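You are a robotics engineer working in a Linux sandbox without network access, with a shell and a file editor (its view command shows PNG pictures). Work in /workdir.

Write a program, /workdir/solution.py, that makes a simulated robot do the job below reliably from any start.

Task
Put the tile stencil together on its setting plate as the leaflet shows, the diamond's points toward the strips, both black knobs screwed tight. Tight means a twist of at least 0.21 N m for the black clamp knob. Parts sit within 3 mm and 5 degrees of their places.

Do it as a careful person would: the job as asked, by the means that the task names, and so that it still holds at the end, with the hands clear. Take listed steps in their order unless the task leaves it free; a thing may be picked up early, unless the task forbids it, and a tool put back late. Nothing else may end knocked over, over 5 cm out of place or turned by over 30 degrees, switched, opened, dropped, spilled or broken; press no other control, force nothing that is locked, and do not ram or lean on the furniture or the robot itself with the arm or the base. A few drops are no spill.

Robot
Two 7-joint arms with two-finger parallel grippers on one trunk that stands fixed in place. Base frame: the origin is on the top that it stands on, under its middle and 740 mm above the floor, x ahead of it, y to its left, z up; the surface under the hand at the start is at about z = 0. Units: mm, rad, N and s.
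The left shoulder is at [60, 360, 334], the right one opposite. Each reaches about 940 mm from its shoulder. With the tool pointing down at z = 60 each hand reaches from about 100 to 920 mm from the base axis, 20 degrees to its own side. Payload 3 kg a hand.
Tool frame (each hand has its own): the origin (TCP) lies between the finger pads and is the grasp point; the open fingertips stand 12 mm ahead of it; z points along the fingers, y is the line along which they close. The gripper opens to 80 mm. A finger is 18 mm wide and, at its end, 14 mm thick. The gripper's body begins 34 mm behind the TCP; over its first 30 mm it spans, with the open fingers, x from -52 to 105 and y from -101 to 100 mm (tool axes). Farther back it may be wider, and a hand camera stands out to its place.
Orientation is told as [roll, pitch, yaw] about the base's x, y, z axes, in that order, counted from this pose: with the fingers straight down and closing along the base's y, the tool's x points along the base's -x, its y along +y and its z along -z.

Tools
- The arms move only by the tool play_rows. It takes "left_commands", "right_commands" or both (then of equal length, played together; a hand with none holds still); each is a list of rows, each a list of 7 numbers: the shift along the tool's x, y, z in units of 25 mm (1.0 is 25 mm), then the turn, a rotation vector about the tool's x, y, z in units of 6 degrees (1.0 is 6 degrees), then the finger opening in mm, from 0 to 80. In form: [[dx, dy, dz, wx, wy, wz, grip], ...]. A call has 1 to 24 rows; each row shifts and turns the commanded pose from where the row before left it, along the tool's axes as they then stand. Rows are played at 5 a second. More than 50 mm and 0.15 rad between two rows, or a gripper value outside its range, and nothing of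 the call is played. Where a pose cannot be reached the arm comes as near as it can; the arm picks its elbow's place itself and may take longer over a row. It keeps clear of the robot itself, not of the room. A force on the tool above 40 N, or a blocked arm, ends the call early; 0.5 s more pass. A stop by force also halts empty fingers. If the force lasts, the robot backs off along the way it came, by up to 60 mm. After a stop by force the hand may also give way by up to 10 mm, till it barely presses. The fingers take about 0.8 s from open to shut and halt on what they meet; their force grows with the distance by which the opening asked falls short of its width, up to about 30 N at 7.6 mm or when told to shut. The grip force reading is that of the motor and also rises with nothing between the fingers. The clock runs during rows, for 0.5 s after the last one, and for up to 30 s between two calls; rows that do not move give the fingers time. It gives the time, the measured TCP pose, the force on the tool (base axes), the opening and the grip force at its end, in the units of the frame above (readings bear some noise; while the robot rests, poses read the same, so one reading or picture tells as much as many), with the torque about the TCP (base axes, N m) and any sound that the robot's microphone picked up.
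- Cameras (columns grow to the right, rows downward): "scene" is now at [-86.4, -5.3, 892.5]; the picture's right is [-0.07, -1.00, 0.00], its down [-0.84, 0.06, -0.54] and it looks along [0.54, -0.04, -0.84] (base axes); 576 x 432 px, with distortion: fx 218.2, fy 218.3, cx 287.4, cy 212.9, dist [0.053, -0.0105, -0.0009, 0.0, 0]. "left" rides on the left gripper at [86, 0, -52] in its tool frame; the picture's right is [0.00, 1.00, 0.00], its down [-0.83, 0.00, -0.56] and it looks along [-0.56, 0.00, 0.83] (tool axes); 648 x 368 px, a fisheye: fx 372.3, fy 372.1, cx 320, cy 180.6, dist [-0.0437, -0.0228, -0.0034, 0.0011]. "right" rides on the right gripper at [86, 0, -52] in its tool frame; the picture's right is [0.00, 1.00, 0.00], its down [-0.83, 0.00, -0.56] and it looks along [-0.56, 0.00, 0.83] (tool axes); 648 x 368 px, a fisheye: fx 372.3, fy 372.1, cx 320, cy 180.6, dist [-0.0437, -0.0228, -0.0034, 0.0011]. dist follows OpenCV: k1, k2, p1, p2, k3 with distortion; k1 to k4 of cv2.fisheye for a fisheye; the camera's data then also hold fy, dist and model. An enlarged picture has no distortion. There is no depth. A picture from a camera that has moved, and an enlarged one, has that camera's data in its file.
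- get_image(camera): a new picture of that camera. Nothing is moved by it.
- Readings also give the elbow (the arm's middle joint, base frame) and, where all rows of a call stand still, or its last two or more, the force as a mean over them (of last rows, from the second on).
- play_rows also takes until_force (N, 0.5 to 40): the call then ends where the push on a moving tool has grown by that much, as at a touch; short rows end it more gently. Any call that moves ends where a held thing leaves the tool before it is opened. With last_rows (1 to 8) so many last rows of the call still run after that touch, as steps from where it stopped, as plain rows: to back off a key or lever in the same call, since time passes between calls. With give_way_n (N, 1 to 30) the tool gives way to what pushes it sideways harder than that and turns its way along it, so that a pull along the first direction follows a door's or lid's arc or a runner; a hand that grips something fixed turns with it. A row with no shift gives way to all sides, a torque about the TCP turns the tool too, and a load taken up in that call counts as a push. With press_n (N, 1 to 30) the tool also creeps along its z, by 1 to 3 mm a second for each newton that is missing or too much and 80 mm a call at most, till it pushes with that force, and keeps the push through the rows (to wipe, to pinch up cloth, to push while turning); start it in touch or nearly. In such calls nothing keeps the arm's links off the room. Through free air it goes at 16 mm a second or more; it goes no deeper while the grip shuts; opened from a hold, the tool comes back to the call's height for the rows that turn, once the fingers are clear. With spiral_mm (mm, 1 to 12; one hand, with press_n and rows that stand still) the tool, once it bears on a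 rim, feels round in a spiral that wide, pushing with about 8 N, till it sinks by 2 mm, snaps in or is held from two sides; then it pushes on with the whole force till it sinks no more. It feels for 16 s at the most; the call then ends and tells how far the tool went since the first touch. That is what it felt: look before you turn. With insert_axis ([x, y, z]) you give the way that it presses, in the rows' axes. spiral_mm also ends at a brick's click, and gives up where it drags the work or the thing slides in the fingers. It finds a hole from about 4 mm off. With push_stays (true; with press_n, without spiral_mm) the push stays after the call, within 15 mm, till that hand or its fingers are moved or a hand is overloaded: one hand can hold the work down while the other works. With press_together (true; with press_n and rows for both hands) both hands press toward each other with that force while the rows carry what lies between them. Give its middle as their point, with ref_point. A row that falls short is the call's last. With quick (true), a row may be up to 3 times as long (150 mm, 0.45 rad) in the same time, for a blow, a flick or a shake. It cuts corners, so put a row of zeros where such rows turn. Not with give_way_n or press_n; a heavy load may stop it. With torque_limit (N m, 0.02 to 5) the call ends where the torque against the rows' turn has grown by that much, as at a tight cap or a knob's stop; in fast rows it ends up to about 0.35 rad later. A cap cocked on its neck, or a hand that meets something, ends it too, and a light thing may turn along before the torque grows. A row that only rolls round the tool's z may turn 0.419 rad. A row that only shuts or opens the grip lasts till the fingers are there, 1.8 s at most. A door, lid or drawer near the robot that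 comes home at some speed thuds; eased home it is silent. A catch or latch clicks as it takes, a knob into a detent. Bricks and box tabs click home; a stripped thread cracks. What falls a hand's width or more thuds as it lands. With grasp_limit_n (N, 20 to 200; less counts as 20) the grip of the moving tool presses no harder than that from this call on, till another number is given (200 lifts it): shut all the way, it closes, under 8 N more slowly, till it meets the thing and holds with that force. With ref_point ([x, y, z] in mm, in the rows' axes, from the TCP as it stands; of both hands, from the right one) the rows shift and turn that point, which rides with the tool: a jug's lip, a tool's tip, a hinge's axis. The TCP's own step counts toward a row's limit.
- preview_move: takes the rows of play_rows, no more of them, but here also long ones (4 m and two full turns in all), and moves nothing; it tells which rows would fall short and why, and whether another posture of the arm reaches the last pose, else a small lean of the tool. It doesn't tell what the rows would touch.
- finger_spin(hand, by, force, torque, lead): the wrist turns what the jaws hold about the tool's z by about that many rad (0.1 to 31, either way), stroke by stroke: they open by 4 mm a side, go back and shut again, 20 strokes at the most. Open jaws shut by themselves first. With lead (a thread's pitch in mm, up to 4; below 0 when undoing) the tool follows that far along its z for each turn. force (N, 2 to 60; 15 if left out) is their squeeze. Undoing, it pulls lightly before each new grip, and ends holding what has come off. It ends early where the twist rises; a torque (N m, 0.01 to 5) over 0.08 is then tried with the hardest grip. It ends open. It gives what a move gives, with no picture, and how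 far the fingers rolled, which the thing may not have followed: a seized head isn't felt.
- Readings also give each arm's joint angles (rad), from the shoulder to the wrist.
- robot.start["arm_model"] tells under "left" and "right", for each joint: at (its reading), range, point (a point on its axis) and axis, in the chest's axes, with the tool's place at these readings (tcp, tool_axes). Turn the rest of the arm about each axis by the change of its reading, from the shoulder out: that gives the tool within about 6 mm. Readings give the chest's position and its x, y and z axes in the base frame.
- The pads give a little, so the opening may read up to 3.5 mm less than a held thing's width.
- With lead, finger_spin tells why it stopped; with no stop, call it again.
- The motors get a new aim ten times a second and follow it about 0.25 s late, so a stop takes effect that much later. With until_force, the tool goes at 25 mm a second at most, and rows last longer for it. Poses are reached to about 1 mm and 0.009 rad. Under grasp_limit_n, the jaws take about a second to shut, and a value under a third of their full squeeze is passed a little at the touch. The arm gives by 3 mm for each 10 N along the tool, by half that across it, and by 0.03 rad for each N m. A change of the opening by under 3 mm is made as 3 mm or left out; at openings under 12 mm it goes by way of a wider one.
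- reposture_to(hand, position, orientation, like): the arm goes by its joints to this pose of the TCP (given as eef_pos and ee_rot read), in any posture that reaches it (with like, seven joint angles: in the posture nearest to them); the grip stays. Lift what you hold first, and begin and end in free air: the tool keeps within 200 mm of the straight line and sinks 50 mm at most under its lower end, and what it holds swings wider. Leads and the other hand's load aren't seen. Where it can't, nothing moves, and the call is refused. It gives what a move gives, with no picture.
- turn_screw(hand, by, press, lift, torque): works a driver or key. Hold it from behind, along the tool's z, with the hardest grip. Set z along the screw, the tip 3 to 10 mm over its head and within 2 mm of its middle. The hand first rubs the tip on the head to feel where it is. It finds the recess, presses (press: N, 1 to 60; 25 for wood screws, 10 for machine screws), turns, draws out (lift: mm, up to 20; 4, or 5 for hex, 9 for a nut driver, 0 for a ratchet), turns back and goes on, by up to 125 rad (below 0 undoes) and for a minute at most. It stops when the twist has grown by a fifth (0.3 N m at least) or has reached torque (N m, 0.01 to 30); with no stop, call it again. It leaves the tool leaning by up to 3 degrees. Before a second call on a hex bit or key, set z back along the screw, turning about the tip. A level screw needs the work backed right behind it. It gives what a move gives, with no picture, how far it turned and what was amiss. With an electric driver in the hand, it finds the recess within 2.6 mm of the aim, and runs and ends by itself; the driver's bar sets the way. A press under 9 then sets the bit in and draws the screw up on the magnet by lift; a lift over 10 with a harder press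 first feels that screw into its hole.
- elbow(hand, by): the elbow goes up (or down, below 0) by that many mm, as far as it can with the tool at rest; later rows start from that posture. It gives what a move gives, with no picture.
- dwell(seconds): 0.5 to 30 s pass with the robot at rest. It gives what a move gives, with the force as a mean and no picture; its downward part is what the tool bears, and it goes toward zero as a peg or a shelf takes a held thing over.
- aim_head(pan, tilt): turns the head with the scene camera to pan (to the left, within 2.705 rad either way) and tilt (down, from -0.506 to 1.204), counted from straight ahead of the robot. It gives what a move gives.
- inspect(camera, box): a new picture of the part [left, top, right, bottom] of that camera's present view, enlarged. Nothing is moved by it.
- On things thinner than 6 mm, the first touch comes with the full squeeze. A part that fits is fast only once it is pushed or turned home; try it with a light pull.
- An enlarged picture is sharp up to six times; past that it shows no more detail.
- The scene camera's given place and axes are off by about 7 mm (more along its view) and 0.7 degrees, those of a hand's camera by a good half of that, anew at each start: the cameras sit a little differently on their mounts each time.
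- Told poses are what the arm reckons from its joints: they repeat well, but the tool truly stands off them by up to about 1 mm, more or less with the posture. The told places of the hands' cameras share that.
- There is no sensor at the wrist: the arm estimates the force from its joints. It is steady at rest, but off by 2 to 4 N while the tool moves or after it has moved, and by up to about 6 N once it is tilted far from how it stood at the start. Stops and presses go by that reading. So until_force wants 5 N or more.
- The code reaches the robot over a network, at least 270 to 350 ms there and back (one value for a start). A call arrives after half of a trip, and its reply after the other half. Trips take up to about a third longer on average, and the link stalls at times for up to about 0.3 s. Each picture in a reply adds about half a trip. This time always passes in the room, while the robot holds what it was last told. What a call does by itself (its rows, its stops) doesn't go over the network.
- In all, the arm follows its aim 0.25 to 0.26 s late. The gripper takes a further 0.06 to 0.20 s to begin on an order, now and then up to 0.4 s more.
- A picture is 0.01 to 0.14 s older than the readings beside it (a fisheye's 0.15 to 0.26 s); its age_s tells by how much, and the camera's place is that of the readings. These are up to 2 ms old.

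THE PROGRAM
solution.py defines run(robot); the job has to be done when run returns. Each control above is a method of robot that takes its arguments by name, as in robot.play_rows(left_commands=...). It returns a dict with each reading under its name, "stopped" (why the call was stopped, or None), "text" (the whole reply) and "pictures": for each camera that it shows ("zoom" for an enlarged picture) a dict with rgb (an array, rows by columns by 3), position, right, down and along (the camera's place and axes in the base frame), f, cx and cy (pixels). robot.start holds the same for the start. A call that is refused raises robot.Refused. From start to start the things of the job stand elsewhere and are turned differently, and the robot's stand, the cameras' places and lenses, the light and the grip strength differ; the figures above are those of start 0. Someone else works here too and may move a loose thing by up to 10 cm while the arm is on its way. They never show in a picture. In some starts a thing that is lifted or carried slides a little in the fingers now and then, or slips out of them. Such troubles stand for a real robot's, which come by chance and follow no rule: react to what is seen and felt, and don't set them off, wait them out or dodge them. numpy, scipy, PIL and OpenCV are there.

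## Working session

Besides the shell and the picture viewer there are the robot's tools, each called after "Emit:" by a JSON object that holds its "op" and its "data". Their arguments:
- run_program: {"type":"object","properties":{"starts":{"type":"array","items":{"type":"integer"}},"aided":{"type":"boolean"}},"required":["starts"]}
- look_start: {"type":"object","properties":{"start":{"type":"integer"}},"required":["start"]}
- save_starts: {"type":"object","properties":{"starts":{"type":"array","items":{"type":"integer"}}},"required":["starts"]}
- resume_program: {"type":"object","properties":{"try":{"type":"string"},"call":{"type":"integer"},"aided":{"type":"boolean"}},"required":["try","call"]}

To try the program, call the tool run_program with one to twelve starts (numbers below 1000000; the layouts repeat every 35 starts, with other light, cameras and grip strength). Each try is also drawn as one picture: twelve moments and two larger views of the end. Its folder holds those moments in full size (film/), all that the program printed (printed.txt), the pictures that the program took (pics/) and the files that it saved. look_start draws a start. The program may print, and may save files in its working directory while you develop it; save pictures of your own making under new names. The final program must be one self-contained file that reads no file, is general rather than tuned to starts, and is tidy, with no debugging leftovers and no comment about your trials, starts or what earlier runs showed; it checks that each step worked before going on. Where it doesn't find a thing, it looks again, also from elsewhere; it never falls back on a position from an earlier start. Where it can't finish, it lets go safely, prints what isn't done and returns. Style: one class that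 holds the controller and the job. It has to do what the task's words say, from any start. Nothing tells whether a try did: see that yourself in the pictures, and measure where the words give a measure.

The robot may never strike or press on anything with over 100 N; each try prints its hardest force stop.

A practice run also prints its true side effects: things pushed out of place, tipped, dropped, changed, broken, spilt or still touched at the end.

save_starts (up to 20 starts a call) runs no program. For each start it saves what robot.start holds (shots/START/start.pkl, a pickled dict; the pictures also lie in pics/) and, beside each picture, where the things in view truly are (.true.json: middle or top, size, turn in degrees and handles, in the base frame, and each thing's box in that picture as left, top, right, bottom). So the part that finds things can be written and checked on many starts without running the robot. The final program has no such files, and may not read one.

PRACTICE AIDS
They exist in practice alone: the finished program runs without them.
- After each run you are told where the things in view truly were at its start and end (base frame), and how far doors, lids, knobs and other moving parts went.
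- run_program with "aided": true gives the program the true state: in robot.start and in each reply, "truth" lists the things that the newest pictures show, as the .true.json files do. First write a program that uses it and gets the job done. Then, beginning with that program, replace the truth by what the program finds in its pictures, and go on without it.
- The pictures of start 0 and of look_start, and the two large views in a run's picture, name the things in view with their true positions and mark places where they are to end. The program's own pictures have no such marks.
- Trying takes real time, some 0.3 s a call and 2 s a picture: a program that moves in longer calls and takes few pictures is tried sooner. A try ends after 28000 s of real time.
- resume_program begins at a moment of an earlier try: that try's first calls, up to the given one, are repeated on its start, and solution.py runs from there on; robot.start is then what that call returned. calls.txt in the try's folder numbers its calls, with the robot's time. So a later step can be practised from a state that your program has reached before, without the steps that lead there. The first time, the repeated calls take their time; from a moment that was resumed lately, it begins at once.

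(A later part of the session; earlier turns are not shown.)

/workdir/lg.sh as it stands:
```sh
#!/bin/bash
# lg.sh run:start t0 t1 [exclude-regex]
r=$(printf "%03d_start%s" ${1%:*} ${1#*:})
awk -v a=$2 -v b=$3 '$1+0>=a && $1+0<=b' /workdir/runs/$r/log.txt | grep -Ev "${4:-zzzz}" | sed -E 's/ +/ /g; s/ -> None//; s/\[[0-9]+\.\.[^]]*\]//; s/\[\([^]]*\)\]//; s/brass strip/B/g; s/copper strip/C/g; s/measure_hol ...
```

```bash
cd /workdir; cat src/80_job.py
```

```text
    # ------------------------------------------------------------ taking and putting down

    def examine(self, kind, seat):
        """Picks the loose part that is easiest to take, and measures it and its neighbours from close by."""
        things = [t for t in self.loose(kind) if self.on_plate(t)] or self.loose(kind)
        for _ in range(3):
            plan = next(self.plans(things, seat), Record(thing=things[-1], hand=None, tool=None))
            thing, things = plan.thing, [plan.thing]
            view, expected = self.view_of(thing, plan.hand, plan.tool), centre_of(thing)
            self.locate(thing, view)
            if norm(centre_of(thing) - expected) < 25:
                break
        for other in self.resting(thing):
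            near = norm(centre_of(other) - centre_of(thing)) < 90 + other.model.radius
            if near and other.kind in PARTS and 'strip' not in other.kind and not other.seat:
                self.observe(other, view)
        return thing

    def approach(self, thing, seat):
        """Brings a hand before a part and returns the plan for taking it, or None."""
        for count, plan in zip(range(24), self.plans([thing], seat)):
            if count % 8 == 5:
                self.park(plan.hand)   # it comes back in its usual posture
            self.tried.append((plan.hand, plan.tool))
            self.arms[plan.hand].grip = width_in(thing.kind, plan.grasp) + STRADDLE
            if self.travel(plan.hand, backed(plan.tool, RUN_UP), [plan.tool, backed(raised(plan.tool, 20), 35)]):
                return plan
        return None

    def drag_clear(self, thing, seat):
        """Slides a part that the fingers cannot get round, with their tips on its top, to where they can."""
        points, centre = apply(thing.pose, thing.model.skin), centre_of(thing)
        top = np.r_[centre[:2], points[norm(points - centre, axis=1) < 25, 2].max()]
        for shift in self.slides(thing, seat):
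            for hand, quarter, lean in itertools.product(self.hands_for(top), (1, 3, 0, 2), (0, -0.4, 0.4)):
                tool = backed(tool_at(top, yaw_of(thing.pose) + quarter * np.pi / 2, lean), FINGERTIP)
                cost = sum(self.tool_cost(hand, raised(t, 3), 0, self.resting(thing)) for t in (tool, shift @ tool))
                self.arms[hand].grip = 0.0
                if cost < np.inf and self.travel(hand, raised(tool, 25), [tool, shift @ tool]):
                    self.feel(hand, raised(tool, -8), 6.0)
                    self.play(hand, [shift @ self.arms[hand].at], stride=5, press_n=8)
                    self.arms[hand].at, thing.pose = self.told_pose(hand), shift @ thing.pose
                    return self.move(hand, [raised(self.arms[hand].at, 45)], stride=12)
        raise RuntimeError(f'found no way to take the {thing.kind}')

    def skim(self, hand):
        """Brings the fingertips, which are nearly down, to just over the ground."""
        arm = self.arms[hand]
        if self.play(hand, [raised(arm.at, -7)], stride=1.5, until_force=6.0):
            return
        self.move(hand, [raised(arm.at, 0.5)], rest=2)

    def shut_on(self, hand, thing, grasp):
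        if not EMPTY < self.set_grip(hand, 0.0) < width_in(thing.kind, grasp) + 3.5:
            raise RuntimeError(f'the fingers missed the {thing.kind}')
        self.arms[hand].load, self.arms[hand].hold = thing, inv(grasp)

    def is_holding(self, hand):
        return bool(self.arms[hand].load) and self.state[hand + '_opening'] > EMPTY

    def take(self, plan):
        hand, arm, thing = plan.hand, self.arms[plan.hand], plan.thing
        self.move(hand, [backed(plan.tool, 30)], stride=15, rest=1)
        if self.feel(hand, plan.tool) > 3:
            raise RuntimeError(f'the fingers met something on the way to the {thing.kind}')
        if by_edges(thing.kind, plan.grasp):
            self.skim(hand)
        self.shut_on(hand, thing, inv(thing.pose) @ arm.at)
        gauged = 'strip' not in thing.kind or can_seat(thing.kind, plan.grasp)
        if gauged and 'strip' in thing.kind:
            self.gauge_strip(hand)
        things = self.resting()
        height = next((h for h in (14, 24, 34) if load_gap(thing.model, raised(thing.pose, h), things) > 4), 44)
        lifted = raised(arm.at, height)
        self.move(hand, stops_along(arm.at, [lifted], 5)[1:] + [backed(lifted, 35)], stride=12, rest=2)
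        if gauged:
            self.measure_hold(hand, self.look(hand))

    def fit_strip(self, view, sinks=(0,)):
        """Fits a held strip. The hand's camera sees it edge-on, so how far it has sunk is tried step by step."""
        arm, others, fits = self.arms[view.hand], obstacles(self.resting()), {}
        for sink in sinks:
            place = view.tool @ arm.first_hold @ pose(-Z * sink)
            sigma = covariance(place, (0.6, 0.5, 0.1, 0.008, 0.001, 0.008))
            fits[sink] = measure(arm.load.model, place, view, others, 1.5, sigma)
        sink = max(sinks, key=lambda sink: fits[sink].met + 0.08 * (sink == 0))
        arm.first_hold = arm.first_hold @ pose(-Z * sink)
        return fits[sink]

    def gauge_strip(self, hand):
        """Measures how a strip sits in the fingers while it still stands, so that its height is known."""
        arm, view = self.arms[hand], self.look(hand)
        centre = arm.load.model.centre
        change = offset(arm.hold, inv(view.tool) @ arm.load.pose, centre) * (1, 0, 1, 0, 1, 0)
        arm.first_hold = nudged(arm.hold, change, apply(arm.hold, centre))
        arm.hold = arm.first_hold = inv(view.tool) @ self.fit_strip(view).pose

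    def measure_hold(self, hand, view):
        """Measures how the part sits in the fingers."""
        arm, thing = self.arms[hand], self.arms[hand].load
        if not self.is_holding(hand):
            raise RuntimeError(f'the {thing.kind} slipped out of the fingers')
        place = view.tool @ arm.hold
        if 'strip' in thing.kind:
            found = self.fit_strip(view, (0, 3, 6, 9, 12))
        else:
            others = obstacles(self.resting())
            sigma = covariance(view.tool, (4, 1.5, 4, 0.03, 0.2, 0.05))
            found = measure(thing.model, place, view, others, 3, sigma, 0.1)
            for x, z, angle in itertools.product((0, -6, 6), (0, 6), (0, -0.1, 0.1, -0.25, 0.25, -0.5, 0.5)):
                if found.score < 0.55:
                    slid = view.tool @ pose((x, 0, z), turn(Y * angle)) @ arm.hold
                    other = measure(thing.model, slid, view, others, 4, sigma, 0.1)
                    found = other if other.score > found.score + 0.05 else found
        if found.score < 0.3 and found.met < 0.43:   # glare may take the colour away, but leaves most edges
            raise RuntimeError(f'the {thing.kind} is not seen in the fingers')
        spin = yaw_of(inv(place) @ found.pose) if thing.kind in ('ring', 'knob') else 0.0
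        thing.pose = found.pose @ flat(0, 0, 0, -spin)
        arm.hold = inv(view.tool) @ thing.pose

    def withdraw(self, hand, opening):
        """Opens the fingers no wider than needed and draws the hand back."""
        tool = self.arms[hand].at
        self.set_grip(hand, min(80.0, opening))
        self.move(hand, stops_along(tool, [backed(tool, 24)], 8)[1:] + [backed(tool, 55)], stride=16)

    def let_go(self, hand):
        arm, thing = self.arms[hand], self.arms[hand].load
        thing.pose = canonical(thing.kind, arm.at @ arm.hold)
        arm.load = None
        self.withdraw(hand, self.state[hand + '_opening'] + 13)

    def put_down(self, hand):
        """Puts the held part down where it can be taken afresh, or else right below the hand."""
        arm, thing = self.arms[hand], self.arms[hand].load
        tool = self.best_rest(hand, thing, inv(arm.hold), {})[1]
        if tool is None or not self.travel(hand, raised(tool, 25), [tool]):
            tool = raised(arm.at, -self.over_ground(apply(arm.at @ arm.hold, thing.model.corners)).min())
        self.feel(hand, raised(tool, -5), 6.0)
        self.let_go(hand)

    def hand_over(self, giver):
        """Passes a strip that is held by its edges to the other hand, which takes it by its faces."""
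        taker, side = ('right', -1) if giver == 'left' else ('left', 1)
        thing, held = self.arms[giver].load, inv(self.arms[giver].hold)
        grasp = tool_at((-55 * np.sign(held[0, 3]), 0, HEIGHT), np.pi * (held[0, 3] < 0))
        slant = pose(rotation=turn(-X * side * np.pi / 4)) @ flat(0, 0, 0, np.pi * (held[1, 2] * side < 0))
        spots = itertools.product((370, 430), (0, -90), (130, 180, 230), np.radians(range(-120, 121, 15)))
        places, things = [flat(*spot) @ slant for spot in spots], self.resting()
        costs = [self.tool_cost(taker, p @ grasp, 40, things) + self.tool_cost(giver, p @ held, 40, things)
                 + (p[1, 3] + p[2, 3] + side * (p @ (held - grasp))[1] @ (0, 0, -200, 1)) / 100 for p in places]
        for choice in np.argsort(costs)[:6]:
            tool = places[choice] @ grasp
            if self.travel(giver, places[choice] @ held):
                self.arms[taker].grip = 40.0
                if self.travel(taker, backed(tool, RUN_UP), [tool]):
                    break
        else:
            raise RuntimeError(f'found no way to hand the {thing.kind} over')
        self.feel(taker, tool)
        self.shut_on(taker, thing, grasp)
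        self.arms[giver].load = None
        self.withdraw(giver, HEIGHT + 25)
        return taker

    # ------------------------------------------------------------ seating

    def measure_base(self, base, view):
        """Measures the plate, or the frame on it; tells whether it is where it was thought to be."""
        others = obstacles(t for t in self.things if t is not base)
        found = measure(base.model, base.pose, view, others, 3, (3, 3, 0.5, 0.003, 0.003, 0.03))
        there = found.met > 0.42 and found.count > 50
        if there:
            self.shift_assembly(base, found.pose)
        return there

    def line_up(self, hand, local):
        """Brings the held part just over its seat by sight; tells whether hold and seat stayed as planned."""
        arm = self.arms[hand]
        thing, planned = arm.load, arm.hold
        base, entry = self.base_for(thing.kind), PARTS[thing.kind].entry
        for glance in range(6):
            view = self.look(hand)
            self.measure_hold(hand, view)
            if not self.measure_base(base, view):
                self.move(hand, [raised(arm.at, 110)], stride=20, rest=2)
                self.refind_plate(self.look(hand))
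                return False
            if not alike(planned, arm.hold, 3, 0.06):
                return False
            misses = corner_misses(thing.model, thing.pose, base.pose @ local)
            if np.abs(misses[:, :2]).max() < 0.4 + 0.08 * glance and misses[:, 2].max() < entry + 5:
                break
            tool = base.pose @ local @ inv(arm.hold)
            detour = [raised(arm.at, 3)] if misses[:, 2].min() < entry + 5 else []
            self.move(hand, detour + [raised(tool, entry + 6), raised(tool, entry + 2.5)], stride=8, rest=2)
        return True

    def skirt(self, hand, goal):
        """Carries a small part round the frame to the side of its seat, so that it cannot fall into a wrong cell."""
        arm, frame = self.arms[hand], self.thing('frame').pose
        start, end = (complex(*(inv(frame) @ tool @ arm.hold)[:2, 3]) for tool in (arm.at, goal))
        corner = max((1 + 1j, 1 - 1j, -1 + 1j, -1 - 1j), key=lambda corner: (corner / start).real)
        sweep = np.angle((end if abs(end) > 20 else corner) / start)
        for bearing in np.linspace(sweep, 0, 1 + round(abs(sweep) / 0.8))[::-1]:
            spot = 140 * np.exp(1j * bearing) * start / abs(start) - end
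            self.travel(hand, pose(frame[:3, :2] @ (spot.real, spot.imag)) @ goal)

    def feel_round(self, hand, goal):
        """Lets the held part feel for its hole; returns how far over the goal the tool is then."""
        arm = self.arms[hand]
        self.play(hand, [], rest=5, press_n=9, spiral_mm=3, insert_axis=(-arm.at[2, :3]).tolist())
        arm.at = self.told_pose(hand)
        return arm.at[2, 3] - goal[2, 3]

    def insert(self, hand, seat):
        """Lowers the held part into a seat; tells whether that can be done as it is held."""
        arm = self.arms[hand]
        thing, part, base = arm.load, PARTS[arm.load.kind], self.base_for(arm.load.kind)
        for attempt in range(4):
            _, local, release = self.best_seating(hand, thing, inv(arm.hold), seat, {})
            if local is None:
                return False
            tool = base.pose @ local @ inv(arm.hold)
            if thing.model.radius < 30 and not self.on_plate(thing):
                self.skirt(hand, raised(tool, part.entry + 20))
            if not self.travel(hand, raised(tool, part.entry + 20), [raised(tool, release)]):
                return False
            if not self.line_up(hand, local):
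                continue
            tool = base.pose @ local @ inv(arm.hold)
            short = self.feel(hand, raised(tool, release))
            if short > part.slack and attempt and self.is_holding(hand):
                short = self.feel_round(hand, raised(tool, release))
            if not self.is_holding(hand):
                raise RuntimeError(f'the {thing.kind} slipped out of the fingers')
            if short < part.slack:
                return True
            self.move(hand, [raised(arm.at, tool[2, 3] + part.entry + 8 - arm.at[2, 3])], stride=5)
        raise RuntimeError(f'the {thing.kind} would not go in')

    def screw(self, hand, knob):
        """Turns the knob between the fingers until it is tight."""
        arm = self.arms[hand]
        arm.load = None
        for _ in range(5):
            self.state = self.robot.finger_spin(hand=hand, by=31, force=20, torque=TWIST, lead=1.0)
            arm.at, arm.grip = self.told_pose(hand), self.state[hand + '_opening']
            if self.state['stopped']:
                break
        knob.tight = 'rose to the torque' in str(self.state['stopped'])
        self.withdraw(hand, PARTS['knob'].width + 13)

    def reach_over(self, hand, thing, tools, opening, height):
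        """Brings the hand over the first of the poses that it can come down to, and returns that pose."""
        self.arms[hand].grip = opening
        for tool in tools:
            if self.tool_cost(hand, raised(tool, height), opening, self.resting(thing)) < np.inf:
                if self.travel(hand, raised(tool, height + 25), [tool]):
                    return tool
        raise RuntimeError(f'found no way to the {thing.kind} in its seat')

    def tighten(self, knob, home):
        """Takes a knob that sits on its stud, and screws it down."""
        hand = min(self.hands_for(home[:3, 3]), key=lambda hand: self.cramp(hand, home))
        height = np.clip(knob.pose[2, 3] - home[2, 3], 0, PARTS['knob'].slack)
        tools = [tool_at(home[:3, 3] + Z * (KNOB_TOP + height), yaw) for yaw in np.radians(ROUND)]
        tools.sort(key=lambda tool: apart(tool, self.arms[hand].at)[1])
        self.feel(hand, self.reach_over(hand, knob, tools, PARTS['knob'].width + STRADDLE, 0))
        self.screw(hand, knob)

    def press_home(self, hand, thing, home):
        """Presses a part down with the fingertips, and turns the diamond true; tells whether they got down."""
        part, top = PARTS[thing.kind], thing.model.corners[:, 2].max()
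        twist = yaw_of(inv(home) @ thing.pose) if thing.kind == 'diamond' else 0.0
        across, opening = (90, 60.0) if 'strip' in thing.kind else (0, part.width - 22.0)
        slope = inv(home)[:2, :3] @ thing.pose[:3, 2]
        yaws = sorted(np.radians(part.yaws) + np.radians(across), key=lambda yaw: -abs(slope @ turn(Z * yaw)[:2, 1]))
        tools = [home @ tool_at(Z * (top + FINGERTIP), yaw + twist) for yaw in yaws]
        tool = self.reach_over(hand, thing, tools, opening, 4)
        short = self.feel(hand, raised(tool, -3), 12.0) - 3
        if abs(twist) > 0.03:
            self.play(hand, [self.arms[hand].at @ flat(0, 0, 0, twist)], press_n=8)
        self.arms[hand].at = self.told_pose(hand)
        self.move(hand, [raised(self.arms[hand].at, 30)], stride=10)
        return short < 1.8

    def home_of(self, thing, seat):
        """Of a seat's equivalent poses, the one that is nearest to the part's."""
        return min((self.base_for(thing.kind).pose @ local for local in seat), key=lambda p: apart(p, thing.pose)[1])

    def measure_in_seat(self, thing, seat, view):
        """Measures a part that should be in a seat: whether it is there, its height over it and its turn."""
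        self.measure_base(self.base_for(thing.kind), view)
        home = self.home_of(thing, seat)
        others = obstacles(self.resting(thing))
        sigma = covariance(home, (0.8, 0.6, 4, 0.005 if 'strip' in thing.kind else 0.05, 0.05, 0.1))
        starts = [home, home @ flat(0, 0, 0, yaw_of(inv(home) @ thing.pose))]
        for height, pitch in itertools.product((4, 8, 13), (0, 1, -1) if thing.model.radius > 50 else (0,)):
            starts.append(home @ pose(Z * height, turn(Y * pitch * height / 80)))
        fits = [measure(thing.model, start, view, others, 3, sigma) for start in starts]
        best = max(fits, key=lambda found: found.score * (1.15 if found is fits[0] else 1))
        there = best.score > 0.35
        return Record(there=there, pose=best.pose, home=home, share=best.share,
                      height=corner_misses(thing.model, best.pose, home)[:, 2].max(),
                      twist=abs(yaw_of(inv(home) @ best.pose)) * (thing.kind == 'diamond'))

    def confirm(self, thing, seat, hand=None, tool=None):
        """Checks that a part is down in a seat, and presses or screws it home where it is not."""
        thing.seat, pressed = None, False
        for attempt in range(4):
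            view = self.view_of(thing, hand, tool)
            seen = self.measure_in_seat(thing, seat, view)
            if not seen.there:   # glare may hide it from one side
                view = self.view_of(thing, hand, earlier=view)
                seen = self.measure_in_seat(thing, seat, view)
            if not seen.there:
                break
            thing.pose = seen.pose
            down = seen.height < (3.5 if pressed else 2.0)
            if down and seen.twist < 0.05 and (thing.tight or thing.kind != 'knob'):
                thing.pose, thing.seat = seen.pose if thing.kind == 'frame' else seen.home, seat
                break
            if attempt == 3 or thing.kind == 'frame' or (attempt and not pressed and thing.kind != 'knob'):
                break
            if thing.kind == 'knob':
                self.tighten(thing, seen.home)
            else:
                pressed = self.press_home(view.hand, thing, seen.home)
        return thing.seat is not None

    def review(self):
        """Looks over all that sits in the frame, and sees to any part that has come up again."""
        view = self.gaze(centre_of(self.thing('frame')))
        parts = [t for t in self.things if t.seat and t.kind != 'frame']
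        for thing, seen in [(t, self.measure_in_seat(t, t.seat, view)) for t in parts if view]:
            if not seen.there or seen.height > 2.5 or seen.twist > 0.06:
                self.confirm(thing, thing.seat)

    # ------------------------------------------------------------ the job

    def install(self, kind, seat):
        """One try at filling a seat. A part that cannot be seated as it is held is put down to be taken afresh."""
        fallen, self.fallen = self.fallen, None
        if fallen and not self.check_on(fallen):
            self.survey()
        if self.is_missing(kind):
            self.search(kind)
        thing = self.examine(kind, seat)
        for other in self.open_seats(kind):
            if alike(self.home_of(thing, other), thing.pose, 10, 0.8) and self.confirm(thing, other):
                return
        plan = self.approach(thing, seat)
        if plan is None:
            return self.drag_clear(thing, seat)
        hand = plan.hand
        self.take(plan)
        if 'strip' in kind and self.state[hand + '_opening'] > HEIGHT - 2 and abs(plan.grasp[0, 3]) > 25:
            return self.put_down(self.hand_over(hand))
        if not self.insert(hand, seat):
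            return self.put_down(hand)
        tool = self.arms[hand].at
        if kind == 'knob':
            thing.pose = self.home_of(thing, seat)
            self.screw(hand, thing)
        else:
            self.let_go(hand)
        if not self.confirm(thing, seat, hand, tool):
            raise RuntimeError(f'the {kind} did not go home')

    def free_hand(self, hand):
        """Puts down what a hand still holds, and draws it back from the work."""
        arm = self.arms[hand]
        if self.is_holding(hand):
            self.play(hand, [raised(arm.at, 25)], stride=6)
            return self.put_down(hand)
        if arm.load:
            self.fallen, arm.load = arm.load, None
            self.fallen.pose = arm.at @ arm.hold
            floor = (PLATE_TOP + HEIGHT) * (self.on_plate(self.fallen) and self.fallen.kind != 'frame')
            height = self.over_ground(apply(self.fallen.pose, self.fallen.model.corners)).min()
            self.fallen.pose = raised(self.fallen.pose, floor - height)
        if not arm.parked and arm.at[2, 3] < 110:
            opening = self.state[hand + '_opening']
            self.withdraw(hand, opening + 13 * (opening > arm.grip + 1))

    def attempt(self, action, *arguments):
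        """Carries out an action; tells whether it went without a setback. After one, the hands are freed."""
        try:
            action(*arguments)
            return True
        except (RuntimeError, ValueError, self.robot.Refused) as setback:
            print(f'Setback: {setback}')
        for hand in HANDS * 2 if action != self.free_hand else ():
            self.attempt(self.free_hand, hand)
        return False

    def next_step(self):
        return next(((kind, seat) for kind in PARTS for seat in self.open_seats(kind)), None)

    def assemble(self):
        """Works through the leaflet until all is done or one kind of part has had its tries."""
        tries = {kind: 12 + 4 * len(part.seats) for kind, part in PARTS.items()}
        setbacks, reviewed = 0, False
        while self.next_step():
            kind, seat = self.next_step()
            if kind == 'handle' and not reviewed:
                reviewed = True
                self.attempt(self.review)
                continue
            if not tries[kind]:
                return
            tries[kind] -= 1
            setbacks = 0 if self.attempt(self.install, kind, seat) else setbacks + 1
            if setbacks and setbacks % 2 == 0 and not self.fallen:
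                self.attempt(self.survey)

    def run(self):
        if any(self.attempt(self.find_bench) for _ in range(4)):
            self.assemble()
        for hand in HANDS:
            self.attempt(self.park, hand)
        for kind in PARTS:
            if self.open_seats(kind):
                print(f'Not done: {len(self.open_seats(kind))} x {kind}')


def run(robot):
    StencilJob(robot).run()
```

```bash
cd /workdir; W=190 ./lg.sh 36:152 610 830 | head -90; cat src/20_models.py
```

```text
 610.0 travel left (379.3,52.3,129.5 y-173.9 t179.9) -> True 
 610.0 look left -> view73 call 339 q[ 1.05 0.08 -0.27 2.6 0.04 0.46 0.85] F[0.4, 0.8, -0.8] 
 610.0 mb view73 -> True frame(372.3,120.2,18.6 y51.2 t0.1) n1 met 0.64 col 0.87 sh 0.54 
 610.0 measure_in_seat ring(379.7,52.4,29.6 y132.3 t0.1)  view73 -> there True h-0.4 tw0.0 scores 0.64 0.83 0.83 0.83 0.48 0.25 sh0.83 
 610.0 = confirm -> True 
 610.0 install diamond 
 610.0 examine diamond 
 616.6 travel left (159.4,-195.1,104.2 y46.9 t179.7) -> True 
 616.6 look left -> view74 call 342 q[ 1.14 0.42 0.24 2.16 -0.17 0.59 -0.81] F[1.6, 1.7, 1.1] 
 616.6 locate diamond(159.2,-194.6,0.2 y-43.1 t0.3) view74
 616.6 sightings diamond(159.2,-194.6,0.2 y-43.1 t0.3) view74 25 ->  score 0.83 (159.2,-195.0,-0.5 y-43.2 t0.3) sh0.98 
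 616.6 = locate diamond(159.4,-194.7,0.0 y-43.2 t0.3) 
 616.6 sightings knob(193.7,-250.0,11.9 y-179.5 t0.5) view74 15 ->  score 0.90 (194.8,-249.5,12.9 y107.0 t0.5) sh0.71 
 616.6 observe knob(193.7,-250.0,11.9 y-179.5 t0.5) view74 knob(194.6,-250.4,11.9 y-101.1 t0.5) 
 616.6 = examine -> diamond(159.4,-194.7,0.0 y-43.2 t0.3) [1.3s]
 616.6 approach diamond(159.4,-194.7,0.0 y-43.2 t0.3) 
 620.2 travel left (159.8,-194.9,74.0 y46.8 t179.7)  -> True 
 620.2 = approach -> plan[left diamond(159.4,-194.7,0.0 y-43.2 t0.3) tool(159.6,-194.8,29.0 y46.8 t179.7) grasp(0.0,0.0,29.0 y90.0 t180.0)] 
 620.2 take plan[left diamond(159.4,-194.7,0.0 y-43.2 t0.3) tool(159.6,-194.8,29.0 y46.8 t179.7) grasp(0.0,0.0,29.0 y90.0 t180.0)]
 624.7 feel left (159.6,-194.8,29.0 y46.8 t179.7) -> 1.23 at(159.6,-194.8,29.0 y46.8 t179.7) F[0.2, 1.0, 1.0] 
 626.5 set_grip left 0.00 -> 30.00 
 629.0 look left -> view75 call 349 q[ 1.17 0.47 0.22 2.16 -0.19 0.53 -0.81] F[0.5, 0.9, -3.1] 
 629.0 mh view75 hold(-1.2,0.3,29.3 y90.0 t179.5) world(159.0,-195.4,49.2 y-43.3 t0.3) n1 met 0.70 col 0.97 sh 0.89 
 629.0 insert left 
 632.7 travel left (295.4,4.5,90.0 y6.2 t179.4) -> True 
 635.0 travel left (388.9,-18.7,89.8 y6.2 t179.4) -> True 
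 635.0 # 355 play_rows stopped in row 6 (left hand): the held thing left the tool; the commanded pose is now the measured one | 
 637.4 travel RAISED RuntimeError('the left arm did not get through: stopped in row 6 (left hand): the held thing left the tool; the commanded pose is now the measured one')
 637.4 insert RAISED RuntimeError('the left arm did not get through: stopped in row 6 (left hand): the held thing left the tool; the commanded pose is now the measured one')
 637.4 install RAISED RuntimeError('the left arm did not get through: stopped in row 6 (left hand): the held thing left the tool; the commanded pose is now the measured one')
 638.8 set_grip left 0.00 -> 0.00 
 640.7 install diamond 
 646.3 travel left (359.1,130.2,149.8 y142.5 t180.0) -> True 
 646.3 look left -> view76 call 360 q[ 0.2 -0.16 0.49 2.8 0.16 0.49 -0.12] F[1.3, 1.5, 0.3] 
 646.3 locate diamond(371.8,120.5,40.0 y-83.9 t0.1) view76
 646.3 sightings diamond(371.8,120.5,40.0 y-83.9 t0.1) view76 25 ->  score 0.63 (381.8,127.6,32.8 y-53.7 t89.6) sh0.52 
 651.5 travel left (383.0,133.6,131.7 y51.0 t180.0) -> True 
 651.5 look left -> view77 call 363 q[ 0.29 -0.04 0.33 2.75 0.02 0.43 -1.66] F[0.0, 0.8, 1.4] 
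 651.5 sightings diamond(381.8,127.6,32.8 y-53.7 t89.6) view77 60 ->  score 0.80 (381.3,127.0,32.3 y-53.8 t89.1) sh0.79 
 651.5 measure_twice score 0.69 (381.8,127.6,33.1 y-53.8 t89.8)
 651.5 = locate diamond(381.8,127.6,33.1 y-53.8 t89.8) [3.0s]
 651.5 examine diamond 
 685.4 travel left (400.1,168.2,104.1 y-120.0 t135.0) -> True 
 685.4 look left -> view78 call 367 q[0.11 0.19 0.15 2.57 0.97 0.93 0.49] F[-3.2, 2.3, 1.7] 
 685.4 locate diamond(381.8,127.6,33.1 y-53.8 t89.8) view78
 685.4 sightings diamond(381.8,127.6,33.1 y-53.8 t89.8) view78 25 ->  score 0.03 (382.2,127.6,31.6 y-54.1 t90.1) sh0.56 
 685.4 sightings diamond(381.8,127.6,33.1 y-53.8 t89.8) view78 130 ->  score 0.03 (382.2,127.6,31.6 y-54.1 t90.1) sh0.56 
 685.4 locate RAISED RuntimeError('the diamond is not where it was')
 685.4 examine RAISED RuntimeError('the diamond is not where it was')
 685.4 install RAISED RuntimeError('the diamond is not where it was')
 687.7 set_grip left 80.00 -> 80.00 
 689.6 survey 
 700.4 take_stock view board(352.6,99.2,0.0 y-0.0 t0.0); plate(372.1,120.5,12.8 y51.3 t0.1); leaflet(539.7,99.2,0.3 y0.3 t1.2); frame(372.3,120.2,18.6 y51.2 t0.1); B(391.0,105.2,18.6 y51.2 t
 700.4 install diamond 
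 700.4 examine diamond 
 742.0 travel left (363.0,130.7,127.5 y142.9 t180.0) -> True 
 742.0 look left -> view79 call 383 q[ 0.44 -0.06 0.22 2.79 0.03 0.41 -0.02] F[0.0, 0.9, 0.1] 
 742.0 locate diamond(366.7,114.9,28.6 y-55.8 t89.4) view79
 742.0 sightings diamond(366.7,114.9,28.6 y-55.8 t89.4) view79 25 ->  score 0.65 (381.7,127.5,33.5 y-53.5 t89.9) sh0.51 
 747.1 travel left (382.9,133.4,132.3 y51.0 t180.0) -> True 
 747.1 look left -> view80 call 386 q[ 0.48 -0.04 0.13 2.75 0.02 0.44 -1.65] F[-0.1, 1.4, -0.6] 
 747.1 sightings diamond(381.7,127.5,33.5 y-53.5 t89.9) view80 60 ->  score 0.76 (381.4,127.0,32.6 y-53.9 t89.1) sh0.79 
 747.1 measure_twice score 0.69 (381.8,127.5,33.2 y-53.5 t89.8)
 747.1 = locate diamond(381.8,127.5,33.2 y-53.5 t89.8) [2.7s]
 747.1 = examine -> diamond(381.8,127.5,33.2 y-53.5 t89.8) [28.8s]
 747.1 approach diamond(381.8,127.5,33.2 y-53.5 t89.8) 
 772.6 travel left (359.0,96.8,86.7 y60.0 t142.0)  -> True 
 772.6 = approach -> plan[left diamond(381.8,127.5,33.2 y-53.5 t89.8) tool(372.8,120.8,51.3 y60.0 t142.0) grasp(0.1,18.0,11.2 y117.1 t124.5)] [19.6s]
 772.6 take plan[left diamond(381.8,127.5,33.2 y-53.5 t89.8) tool(372.8,120.8,51.3 y60.0 t142.0) grasp(0.1,18.0,11.2 y117.1 t124.5)]
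 777.1 feel left (372.8,120.8,51.3 y60.0 t142.0) -> 1.27 at(372.8,120.8,51.3 y60.0 t142.0) F[1.5, 1.0, 1.4] 
 783.4 set_grip left 0.00 -> 50.00 
 783.4 take RAISED RuntimeError('the fingers missed the diamond')
 783.4 install RAISED RuntimeError('the fingers missed the diamond')
 785.0 set_grip left 63.00 -> 63.00 
 788.4 set_grip left 63.00 -> 63.00 
 790.4 install diamond 
 790.4 examine diamond 
 818.8 travel left (400.2,168.1,104.2 y-120.0 t135.0) -> True 
 818.8 look left -> view81 call 399 q[ 0.28 0.18 -0.02 2.56 1. 0.95 0.47] F[-2.9, 0.8, -0.1] 
 818.8 locate diamond(381.8,127.5,33.2 y-53.5 t89.8) view81
 818.8 sightings diamond(381.8,127.5,33.2 y-53.5 t89.8) view81 25 ->  score 0.03 (382.1,127.8,31.9 y-54.0 t90.2) sh0.56 
 818.8 sightings diamond(381.8,127.5,33.2 y-53.5 t89.8) view81 130 ->  score 0.03 (382.1,127.8,31.9 y-54.0 t90.2) sh0.56 
 818.8 locate RAISED RuntimeError('the diamond is not where it was')
 818.8 examine RAISED RuntimeError('the diamond is not where it was')
 818.8 install RAISED RuntimeError('the diamond is not where it was')
 821.1 set_grip left 80.00 -> 80.00 
 823.0 survey 


# ---------------------------------------------------------------- the kit

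HEIGHT = 22.0        # of the frame, the strips, the rings and the diamond
PLATE_TOP = 6.0
STRIP_AT = 24.0      # from the stencil's middle to a strip
CELL_AT = 48.25      # from the stencil's middle to a corner cell
STUD_AT = 88.0
STUD_TOP = 38.0
BAR = 4.0            # thickness of the handle's bar
KNOB_TOP = 19.0
BOARD_TOP = 12.0
OVERTURNED = pose(Z * HEIGHT, turn(X * np.pi))


def notches(level, floor):
    """The outline of two chamfered notches in an edge at z = level, from -x to +x."""
    lead = level + 1.25 * np.sign(floor - level)
    shape = [(-3.1, level), (-1.9, lead), (-1.9, floor), (1.9, floor), (1.9, lead), (3.1, level)]
    return [(x + side * STRIP_AT, z) for side in (-1, 1) for x, z in shape]


def strip_faces(tab, lower, upper):
    end = [(69.3, 0), (70.5, 1.2), (70.5, tab), (75, tab), (75, HEIGHT)]
    return wall(lower + end + upper[::-1] + [(-x, z) for x, z in end[::-1]], -1.5, 1.5)


def frame_pieces():
    pieces = []
    for side in (0, np.pi):
        for yaw, half, floor in ((side, 75, 14.7), (side + np.pi / 2, 71, 6.7)):
            outline = [(half, HEIGHT), (half, 0), (-half, 0), (-half, HEIGHT)] + notches(HEIGHT, floor)
            pieces.append(('brass', wall(outline, 71, 75, yaw)))
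        sign = np.cos(side)
        pieces.append(('brass', block((75 * sign, 98 * sign), (-9.9, 9.9), (15.5, HEIGHT))))
        stud = [(0, HEIGHT), (3, HEIGHT), (3, STUD_TOP - 1.5), (2, STUD_TOP), (0, STUD_TOP)]
        pieces.append(('white', lathe(stud, 16, STUD_AT * sign)))
    return pieces


def plate_pieces():
    pieces = [('white', block((-105, 105), (-105, 105), (0, PLATE_TOP)))]
    lug = [(76, PLATE_TOP), (87, PLATE_TOP), (87, 14), (78.2, 14), (76, 11.5)]
    for quarter, at in itertools.product(range(4), (-56.1, 56.1)):
        pieces.append(('white', wall(lug, at - 9, at + 9, quarter * np.pi / 2)))
    return pieces


def handle_pieces():
    pieces = [('brass', block((-98, 98), (-9.85, 9.85), (0.2, BAR)))]
    grip = [(0, BAR), (9, BAR), (9, 16), (14, 24.5), (14, 45), (10, 50), (0, 50)]
    pieces.append(('brass', lathe(grip, 20)))
    hole = [(0, BAR - 0.1), (3.6, BAR - 0.1), (3.6, BAR + 0.01), (0, BAR + 0.01)]
    return pieces + [('black', lathe(hole, 16, x)) for x in (-STUD_AT, STUD_AT)]


def tube(outer, inner, low, high, sides, phase=0.0):
    return lathe([(inner, low), (outer, low), (outer, high), (inner, high)], sides, phase=phase)


MODELS = {
    'board': mesh(('board', block((-165, 165), (-420, 420), (0, BOARD_TOP))), spacing=5.0),
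    'leaflet': mesh(('white', wall([(0, 0), (1, 0), (154, 265), (153, 265)], -210, 210)), spacing=5.0),
    'holder': mesh(*[('brass', block((x - 8, x + 8), (y - 3, y + 3), (0, 7))) for x in (-50, 50) for y in (-5, 5)]),
    'plate': mesh(*plate_pieces()),
    'lid': mesh(*plate_pieces()[:1], spacing=5.0),   # an imagined one, to leave the plate out of a search
    'frame': mesh(*frame_pieces()),
    'brass strip': mesh(('brass', strip_faces(7.0, [], notches(HEIGHT, 10.7))), spacing=2.0, least=4),
    'copper strip': mesh(('copper', strip_faces(15.0, notches(0, 11.3), [])), spacing=2.0, least=4),
    'ring': mesh(('brass', tube(22, 19.35, 0, HEIGHT, 32)), spacing=1.5),
    'diamond': mesh(('copper', tube(15.5 * 2 ** 0.5, 12.55 * 2 ** 0.5, 0, HEIGHT, 4, np.pi / 4)), spacing=1.5),
    'handle': mesh(*handle_pieces(), spacing=1.5),
    'knob': mesh(('black', tube(14, 3.4, 8, KNOB_TOP, 12)), ('brass', tube(8, 3.4, 0, 8, 16)), spacing=1.0),
}
```

```bash
cd /workdir; cat src/50_hand.py
```

```text
# ---------------------------------------------------------------- the robot

HANDS = ('left', 'right')
CAMERA = pose((86.4, 0, -52), Rotation.from_matrix([[0, -0.827, -0.562], [1, 0, 0], [0, -0.562, 0.827]]).as_matrix())
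PARKED = np.array([-2.35, -0.22, 0, 0.85, 0, 2.0, 0])
FOLDED = np.array([-0.9, -0.7, 0, 1.6, 0, 1.7, 0.1])   # on the way there, close over the arm's own base
READY = np.array([0.2, -0.45, 0, 2.4, 0, 1.19, 0.2])
HAND_BODY = [((-21, 21), (-101, 101), (-110, -34)), ((-52, -21), (-17, 17), (-82, -44)),
             ((70, 92), (-15, 15), (-82, -47)), ((30, 106), (-15, 15), (-95, -60)),
             ((-46, 46), (-46, 46), (-230, -100))]
CUBE = np.array(list(itertools.product((0, 1), repeat=3)))


def finger_boxes(opening):
    boxes = []
    for side in (-1, 1):
        for half, inner, outer, zs in ((9, 0, 14, (-6, 12)), (10, 4, 21, (-15, -6)), (10.5, 10, 26, (-34, -15))):
            boxes.append(((-half, half), sorted(side * (opening / 2 + np.array([inner, outer]))), zs))
    return boxes


def hand_boxes(opening):
    return np.array(HAND_BODY + finger_boxes(opening), float)


def box_corners(boxes):
    return (boxes[:, None, :, 0] + CUBE * (boxes[:, None, :, 1] - boxes[:, None, :, 0])).reshape(-1, 3)


def finger_triangles(tool, opening):
    faces = np.array([face for box in finger_boxes(opening) for face in block(*box)])
    return apply(tool, np.r_[faces[:, :3], faces[:, [0, 2, 3]]])


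def box_distance(points, boxes):
    """From the nearest of the points to the nearest of the boxes; below zero inside."""
    middle, half = (np.float32(side).T[..., None] for side in (boxes.mean(2), np.ptp(boxes, axis=2) / 2))
    beyond = np.abs(np.ascontiguousarray(points.T, np.float32)[:, None] - middle) - half
    deepest = beyond.max(0).min()
    return deepest if deepest < 0 else np.sqrt((np.maximum(beyond, 0) ** 2).sum(0).min())


def tool_at(place, yaw=0.0, lean=0.0):
    """A tool pose that points down; a lean above zero lifts the camera's side."""
    return pose(place, turn(Z * yaw) @ turn(Y * lean) @ TOOL_DOWN)


def aimed(arm, spot, yaw, lean, distance):
    """The tool pose whose camera looks at a spot. Its yaw counts from the arm's heading."""
    heading = np.angle(complex(*(spot[:2] - arm.points[0, :2])))
    tool = tool_at((0, 0, 0), heading + yaw * arm.axes[0, 2], lean)
    tool[:3, 3] = spot - apply(tool @ CAMERA, Z * distance)
    return tool


def most_varied(tools, count):
    """A few of the poses that differ as much as possible, in their given order."""
    chosen = []
    for _ in tools[:count]:
        gaps = [min((np.dot(apart(tool, tools[i]), (0.005, 1)) for i in chosen), default=0) for tool in tools]
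        chosen.append(np.argmax(gaps))
    return [tools[i] for i in sorted(chosen)]


def backed(tool, distance):
    return tool @ pose(-Z * distance)


def stops_along(start, path, stride, swing=0.14):
    """The poses of a path from its start on, with more of them put in to keep the steps short."""
    stops = [start]
    for goal in path:
        distance, angle = apart(start, goal)
        count = int(max(1, np.ceil(distance / stride), np.ceil(angle / swing)))
        stops += [blend(start, goal, (i + 1) / count) for i in range(count)]
        start = goal
    return stops


def rows_through(stops, grip):
    steps = [inv(a) @ b for a, b in zip(stops, stops[1:])]
    return [[*(step[:3, 3] / 25).tolist(), *(turn_of(step) / np.radians(6)).tolist(), float(grip)] for step in steps]


def forward(arm, joints):
    """The tool's pose, the joints' axes and a point on each axis."""
    chain, axes, points = np.eye(4), [], []
    for axis, point, angle in zip(arm.axes, arm.points, joints - arm.zero):
        axes.append(chain[:3, :3] @ axis)
        points.append(chain[:3, :3] @ point + chain[:3, 3])
        rotation = turn(axis * angle)
        chain = chain @ pose(point - rotation @ point, rotation)
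    return chain @ arm.tool, np.array(axes), np.array(points)


def solve(arm, goal, joints):
    """Joint angles near the given ones that reach a pose with the elbow up, or None."""
    low, high = arm.limits.T + np.array([[1], [-1]]) * (0.1, 0.1, 0.1, 0.025, 0.1, 0.06, 0.12)
    for attempt in range(25):
        tool, axes, points = forward(arm, joints)
        miss = np.r_[(goal[:3, 3] - tool[:3, 3]) / 300, cv2.Rodrigues(goal[:3, :3] @ tool[:3, :3].T)[0].ravel()]
        if attempt > 1 and np.abs(miss).max() < 2e-3:
            return joints
        jacobian = np.r_[np.cross(axes, tool[:3, 3] - points).T / 300, axes.T]
        drift = -joints * (0, 0, 0.4, 0, 0, 0, 0) * (attempt < 5)
        step = drift + jacobian.T @ np.linalg.solve(jacobian @ jacobian.T + 5e-4 * np.eye(6), miss - jacobian @ drift)
        joints = np.clip(joints + step * min(1, 0.5 / (np.abs(step).max() + 1e-9)), low, high)
    return None


def posture(arm, goal):
    """Joint angles that reach a pose, found without regard to where the arm is now, or None."""
    heading = np.angle(complex(*(goal[:2, 3] - 200 * goal[:2, 2] - arm.points[0, :2])))
    seed = np.array([heading * arm.axes[0, 2], 0.2, 0, 2.1, 0, 0.85, 0])
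    tool, axes, _ = forward(arm, seed)
    change = tool[:3, :3].T @ goal[:3, :3]
    roll = np.arctan2(change[1, 0] - change[0, 1], change[0, 0] + change[1, 1]) * np.sign(axes[6] @ tool[:3, 2])
    middle = arm.limits[6].mean()
    seed[6] = (roll - middle + np.pi) % (2 * np.pi) - np.pi + middle
    return solve(arm, goal, np.clip(seed, *arm.limits.T))


# ---------------------------------------------------------------- how the parts are held and where they go

def seats(xy, z, yaws):
    return [[flat(x, y, z, yaw) for yaw in np.radians(yaws)] for x, y in xy]


TABLE = (380, 50, 0), (310, 570)   # the middle and the half-size of the part of the table that is searched
ROOM = 700.0                       # hand and wrist go no farther ahead or aside than this, for the walls
STRADDLE = 18.0                    # the fingers open this much wider than a part
RUN_UP = 45.0                      # the hand comes this far along its own axis to a grasp
FINGERTIP = 12.0
EMPTY = 1.2                        # shut fingers that read less than this hold nothing
STEEP = 2.2                        # the least angle between the tool's z and the vertical at a grasp
TWIST = 0.35                       # N m on a knob, well over the 0.21 that counts as tight
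ROUND = range(0, 360, 15)
FRAME_HOLDS = [((0, y, 16), (0, 0, 0), 0) for y in (-73, 73)]
STRIP_HOLDS = [((0, 0, 14), (-4, 0, 7.5), 0)] + [((x, 0, 18.5), (0, 0, 7.5), 1.5) for x in (50, -50)]
RING_HOLDS = [((0, 0, 17.5), (0, 0, 7.5), 0), ((0, 0, 11), (0, 0, 3), 2)]
DIAMOND_HOLDS = RING_HOLDS + [((0, 0, 13), (0, 0, 16), 3), ((0, 0, 16), (-12, 0, 12), 4), ((0, 0, 16), (12, 0, 12), 4)]
KNOB_HOLDS = [((0, 0, 13.5), (0, 0, 6), 0), ((0, 0, 15), (0, 0, 8.5), 1), ((0, 0, 10.5), (0, 0, 7), 1.5),
              ((0, 0, 12), (5, 0, 8), 2), ((0, 0, 12), (-5, 0, 8), 2)]
CELL_RESTS = {0: 0, 15: 1, 30: 2.5, 90: 8}

# The leaflet's steps, in order.
# width: across the pads. yaws: the turns of the hand, in degrees, in which the part can be held.
# holds: a point of the part, the point between the pads that goes there, and a cost.
# rests: the tilts, in degrees, at which it may be put down, and their costs.
# seats: for each part of the kind, its equivalent poses on the plate or in the frame.
# entry: its height over the seat at the first touch. release: the greatest height at which it may be let go.
# slack: how far short of the height of release it may stop when it has found its seat.
PARTS = {
    'frame': Record(width=4, yaws=(0, 180), holds=FRAME_HOLDS, rests={0: 0},
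                    seats=seats([(0, 0)], PLATE_TOP, range(0, 360, 90)), entry=8, release=0, slack=4.5),
    'brass strip': Record(width=3, yaws=(0, 180), holds=STRIP_HOLDS, rests={0: 0},
                          seats=seats([(0, STRIP_AT), (0, -STRIP_AT)], 0, (0, 180)),
                          entry=HEIGHT, release=7, slack=5),
    'copper strip': Record(width=3, yaws=(0, 180), holds=STRIP_HOLDS, rests={0: 0},
                           seats=seats([(STRIP_AT, 0), (-STRIP_AT, 0)], 0, (90, 270)),
                           entry=HEIGHT, release=4, slack=4),
    'ring': Record(width=44, yaws=ROUND, holds=RING_HOLDS, rests=CELL_RESTS,
                   seats=seats(itertools.product((CELL_AT, -CELL_AT), repeat=2), 0, ROUND),
                   entry=HEIGHT, release=17, slack=3),
    'diamond': Record(width=31, yaws=range(0, 360, 90), holds=DIAMOND_HOLDS, rests=CELL_RESTS,
                      seats=seats([(0, 0)], 0, range(45, 360, 90)), entry=HEIGHT, release=17, slack=3),
    'handle': Record(width=28, yaws=range(0, 360, 30), holds=[((0, 0, 35), (0, 0, 3), 0)], rests={0: 0, 15: 1, 90: 8},
                     seats=seats([(0, 0)], HEIGHT, (0, 180)), entry=STUD_TOP - HEIGHT, release=0, slack=6),
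    'knob': Record(width=27.5, yaws=ROUND, holds=KNOB_HOLDS, rests={0: 0, 15: 1, 90: 8, 105: 9, 180: 16},
                   seats=seats([(STUD_AT, 0), (-STUD_AT, 0)], HEIGHT + BAR, ROUND),
                   entry=STUD_TOP - HEIGHT - BAR, release=0, slack=10)}


def proper_grasps(thing):
    """The ways to hold a part by the faces meant for it: the tool's pose in the part's axes, and a cost."""
    part = PARTS[thing.kind]
    leans = np.arange(-172.5, 181, 7.5) if len(part.rests) > 1 else np.arange(-45, 46, 7.5)
    for (spot, pad, cost), yaw, lean in itertools.product(part.holds, np.radians(part.yaws), leans):
        cost += min(abs(lean), 45) / 30 + 2 * (lean % 15 > 0) + (abs(np.cos(yaw)) if thing.kind == 'handle' else 0)
        yield tool_at(spot, yaw, np.radians(lean)) @ pose(-np.array(pad)), cost


def makeshift_grasps(thing):
    """Other ways to pick a part up: a strip by pinching it anywhere, a small part however it lies."""
    if 'strip' in thing.kind:
        foot = centre_of(thing) - Z * (np.abs(thing.pose[2, 1:3]) @ (1.5, HEIGHT / 2))
        leans, rises = np.arange(-0.75, 0.8, 0.125), (9, 4, 1.2) if abs(thing.pose[2, 2]) > 0.88 else (-2, 1.2, 4)
        for x, rise, yaw, lean in itertools.product(np.linspace(-66, 66, 13), rises, (0, np.pi), leans):
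            corner = tool_at(foot + x * thing.pose[:3, 0] + Z * rise, yaw_of(thing.pose) + yaw, lean)
            cost = abs(lean) * (8 + abs(x) / 4) + abs(abs(x) - 50) / 8 + 2 * (x * np.cos(yaw) > 0)
            cost += 2 * abs(rise - rises[0])
            if foot[2] + rise < centre_of(thing)[2] + 0.5:
                yield inv(thing.pose) @ corner @ pose((9 * np.sign(lean), 0, -FINGERTIP)), cost
    elif thing.model.radius < 30:
        leans = np.radians((0, 15, 25, 32, 38, 45, 51))
        for rise, aside, yaw, lean in itertools.product((2, 5, 8), (0, -6, 6), np.radians(ROUND), {*leans, *-leans}):
            tool = tool_at(centre_of(thing) + Z * rise, yaw, lean) @ pose((aside, 0, -8))
            yield inv(thing.pose) @ tool, rise / 3 + abs(aside) / 2


def width_in(kind, grasp):
    """The width of a part between the pads."""
    if kind in ('frame', 'handle'):
        return PARTS[kind].width
    return np.ptp(MODELS[kind].corners @ grasp[:3, 1])


def by_edges(kind, grasp):
    return 'strip' in kind and abs(grasp[1, 1]) < 0.99


def can_seat(kind, grasp):
    """A knob has to lie on the tool's axis to be turned. The end of a strip has to be in the camera's sight."""
    if kind == 'knob':
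        return grasp[2, 2] < -0.998 and norm(grasp[:2, 3]) < 1.8
    if 'strip' in kind:
        return abs(grasp[0, 3]) < 18 and grasp[2, 2] < 0 and not by_edges(kind, grasp)
    return abs(grasp[2, 1]) < 0.15 and width_in(kind, grasp) < PARTS[kind].width + 4


def lookouts(arm, thing, tool=None):
    """Poses from which a hand sees a part, first those near the tool's pose. A strip has to be seen from its side."""
    centre, upright_strip = centre_of(thing), 'strip' in thing.kind and abs(thing.pose[2, 2]) > 0.88
    poses = []
    if tool is not None and upright_strip:
        poses = [tool @ pose(apply(inv(tool), centre) - (-35, side, 125)) for side in (70, -70)]
    elif tool is not None:
        poses = [backed(tool, 75)]
    for lean, yaw in itertools.product((0, -0.3, 0.5), (0, 0.8, -0.8, 1.6, -1.6, -2.4, 3.1)):
        poses.append(aimed(arm, centre, yaw, lean, 170 + thing.model.radius / 2))
    for lookout in poses:
        sight = unit(apply(inv(thing.pose) @ lookout, CAMERA[:3, 3]) - thing.model.centre)
        if not upright_strip or abs(sight[1]) > 0.3:
            yield lookout


def canonical(kind, place):
    """Of the poses that look alike, the one that is nearest to upright and has a level y axis."""
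    if kind in ('ring', 'diamond') and place[2, 2] < 0:
        place = place @ OVERTURNED
    if kind in ('ring', 'knob'):
        place = place @ flat(0, 0, 0, np.arctan2(place[2, 1], place[2, 0]))
    if 'strip' in kind and tilt_of(place) < 0.3:
        place = place @ pose(rotation=turn(-X * np.arcsin(place[2, 1])))
    return place


def corner_misses(model, place, home):
    """How far the corners of a part stand from where they are at home, in the axes of home."""
    return apply(inv(home) @ place, model.corners) - model.corners
```

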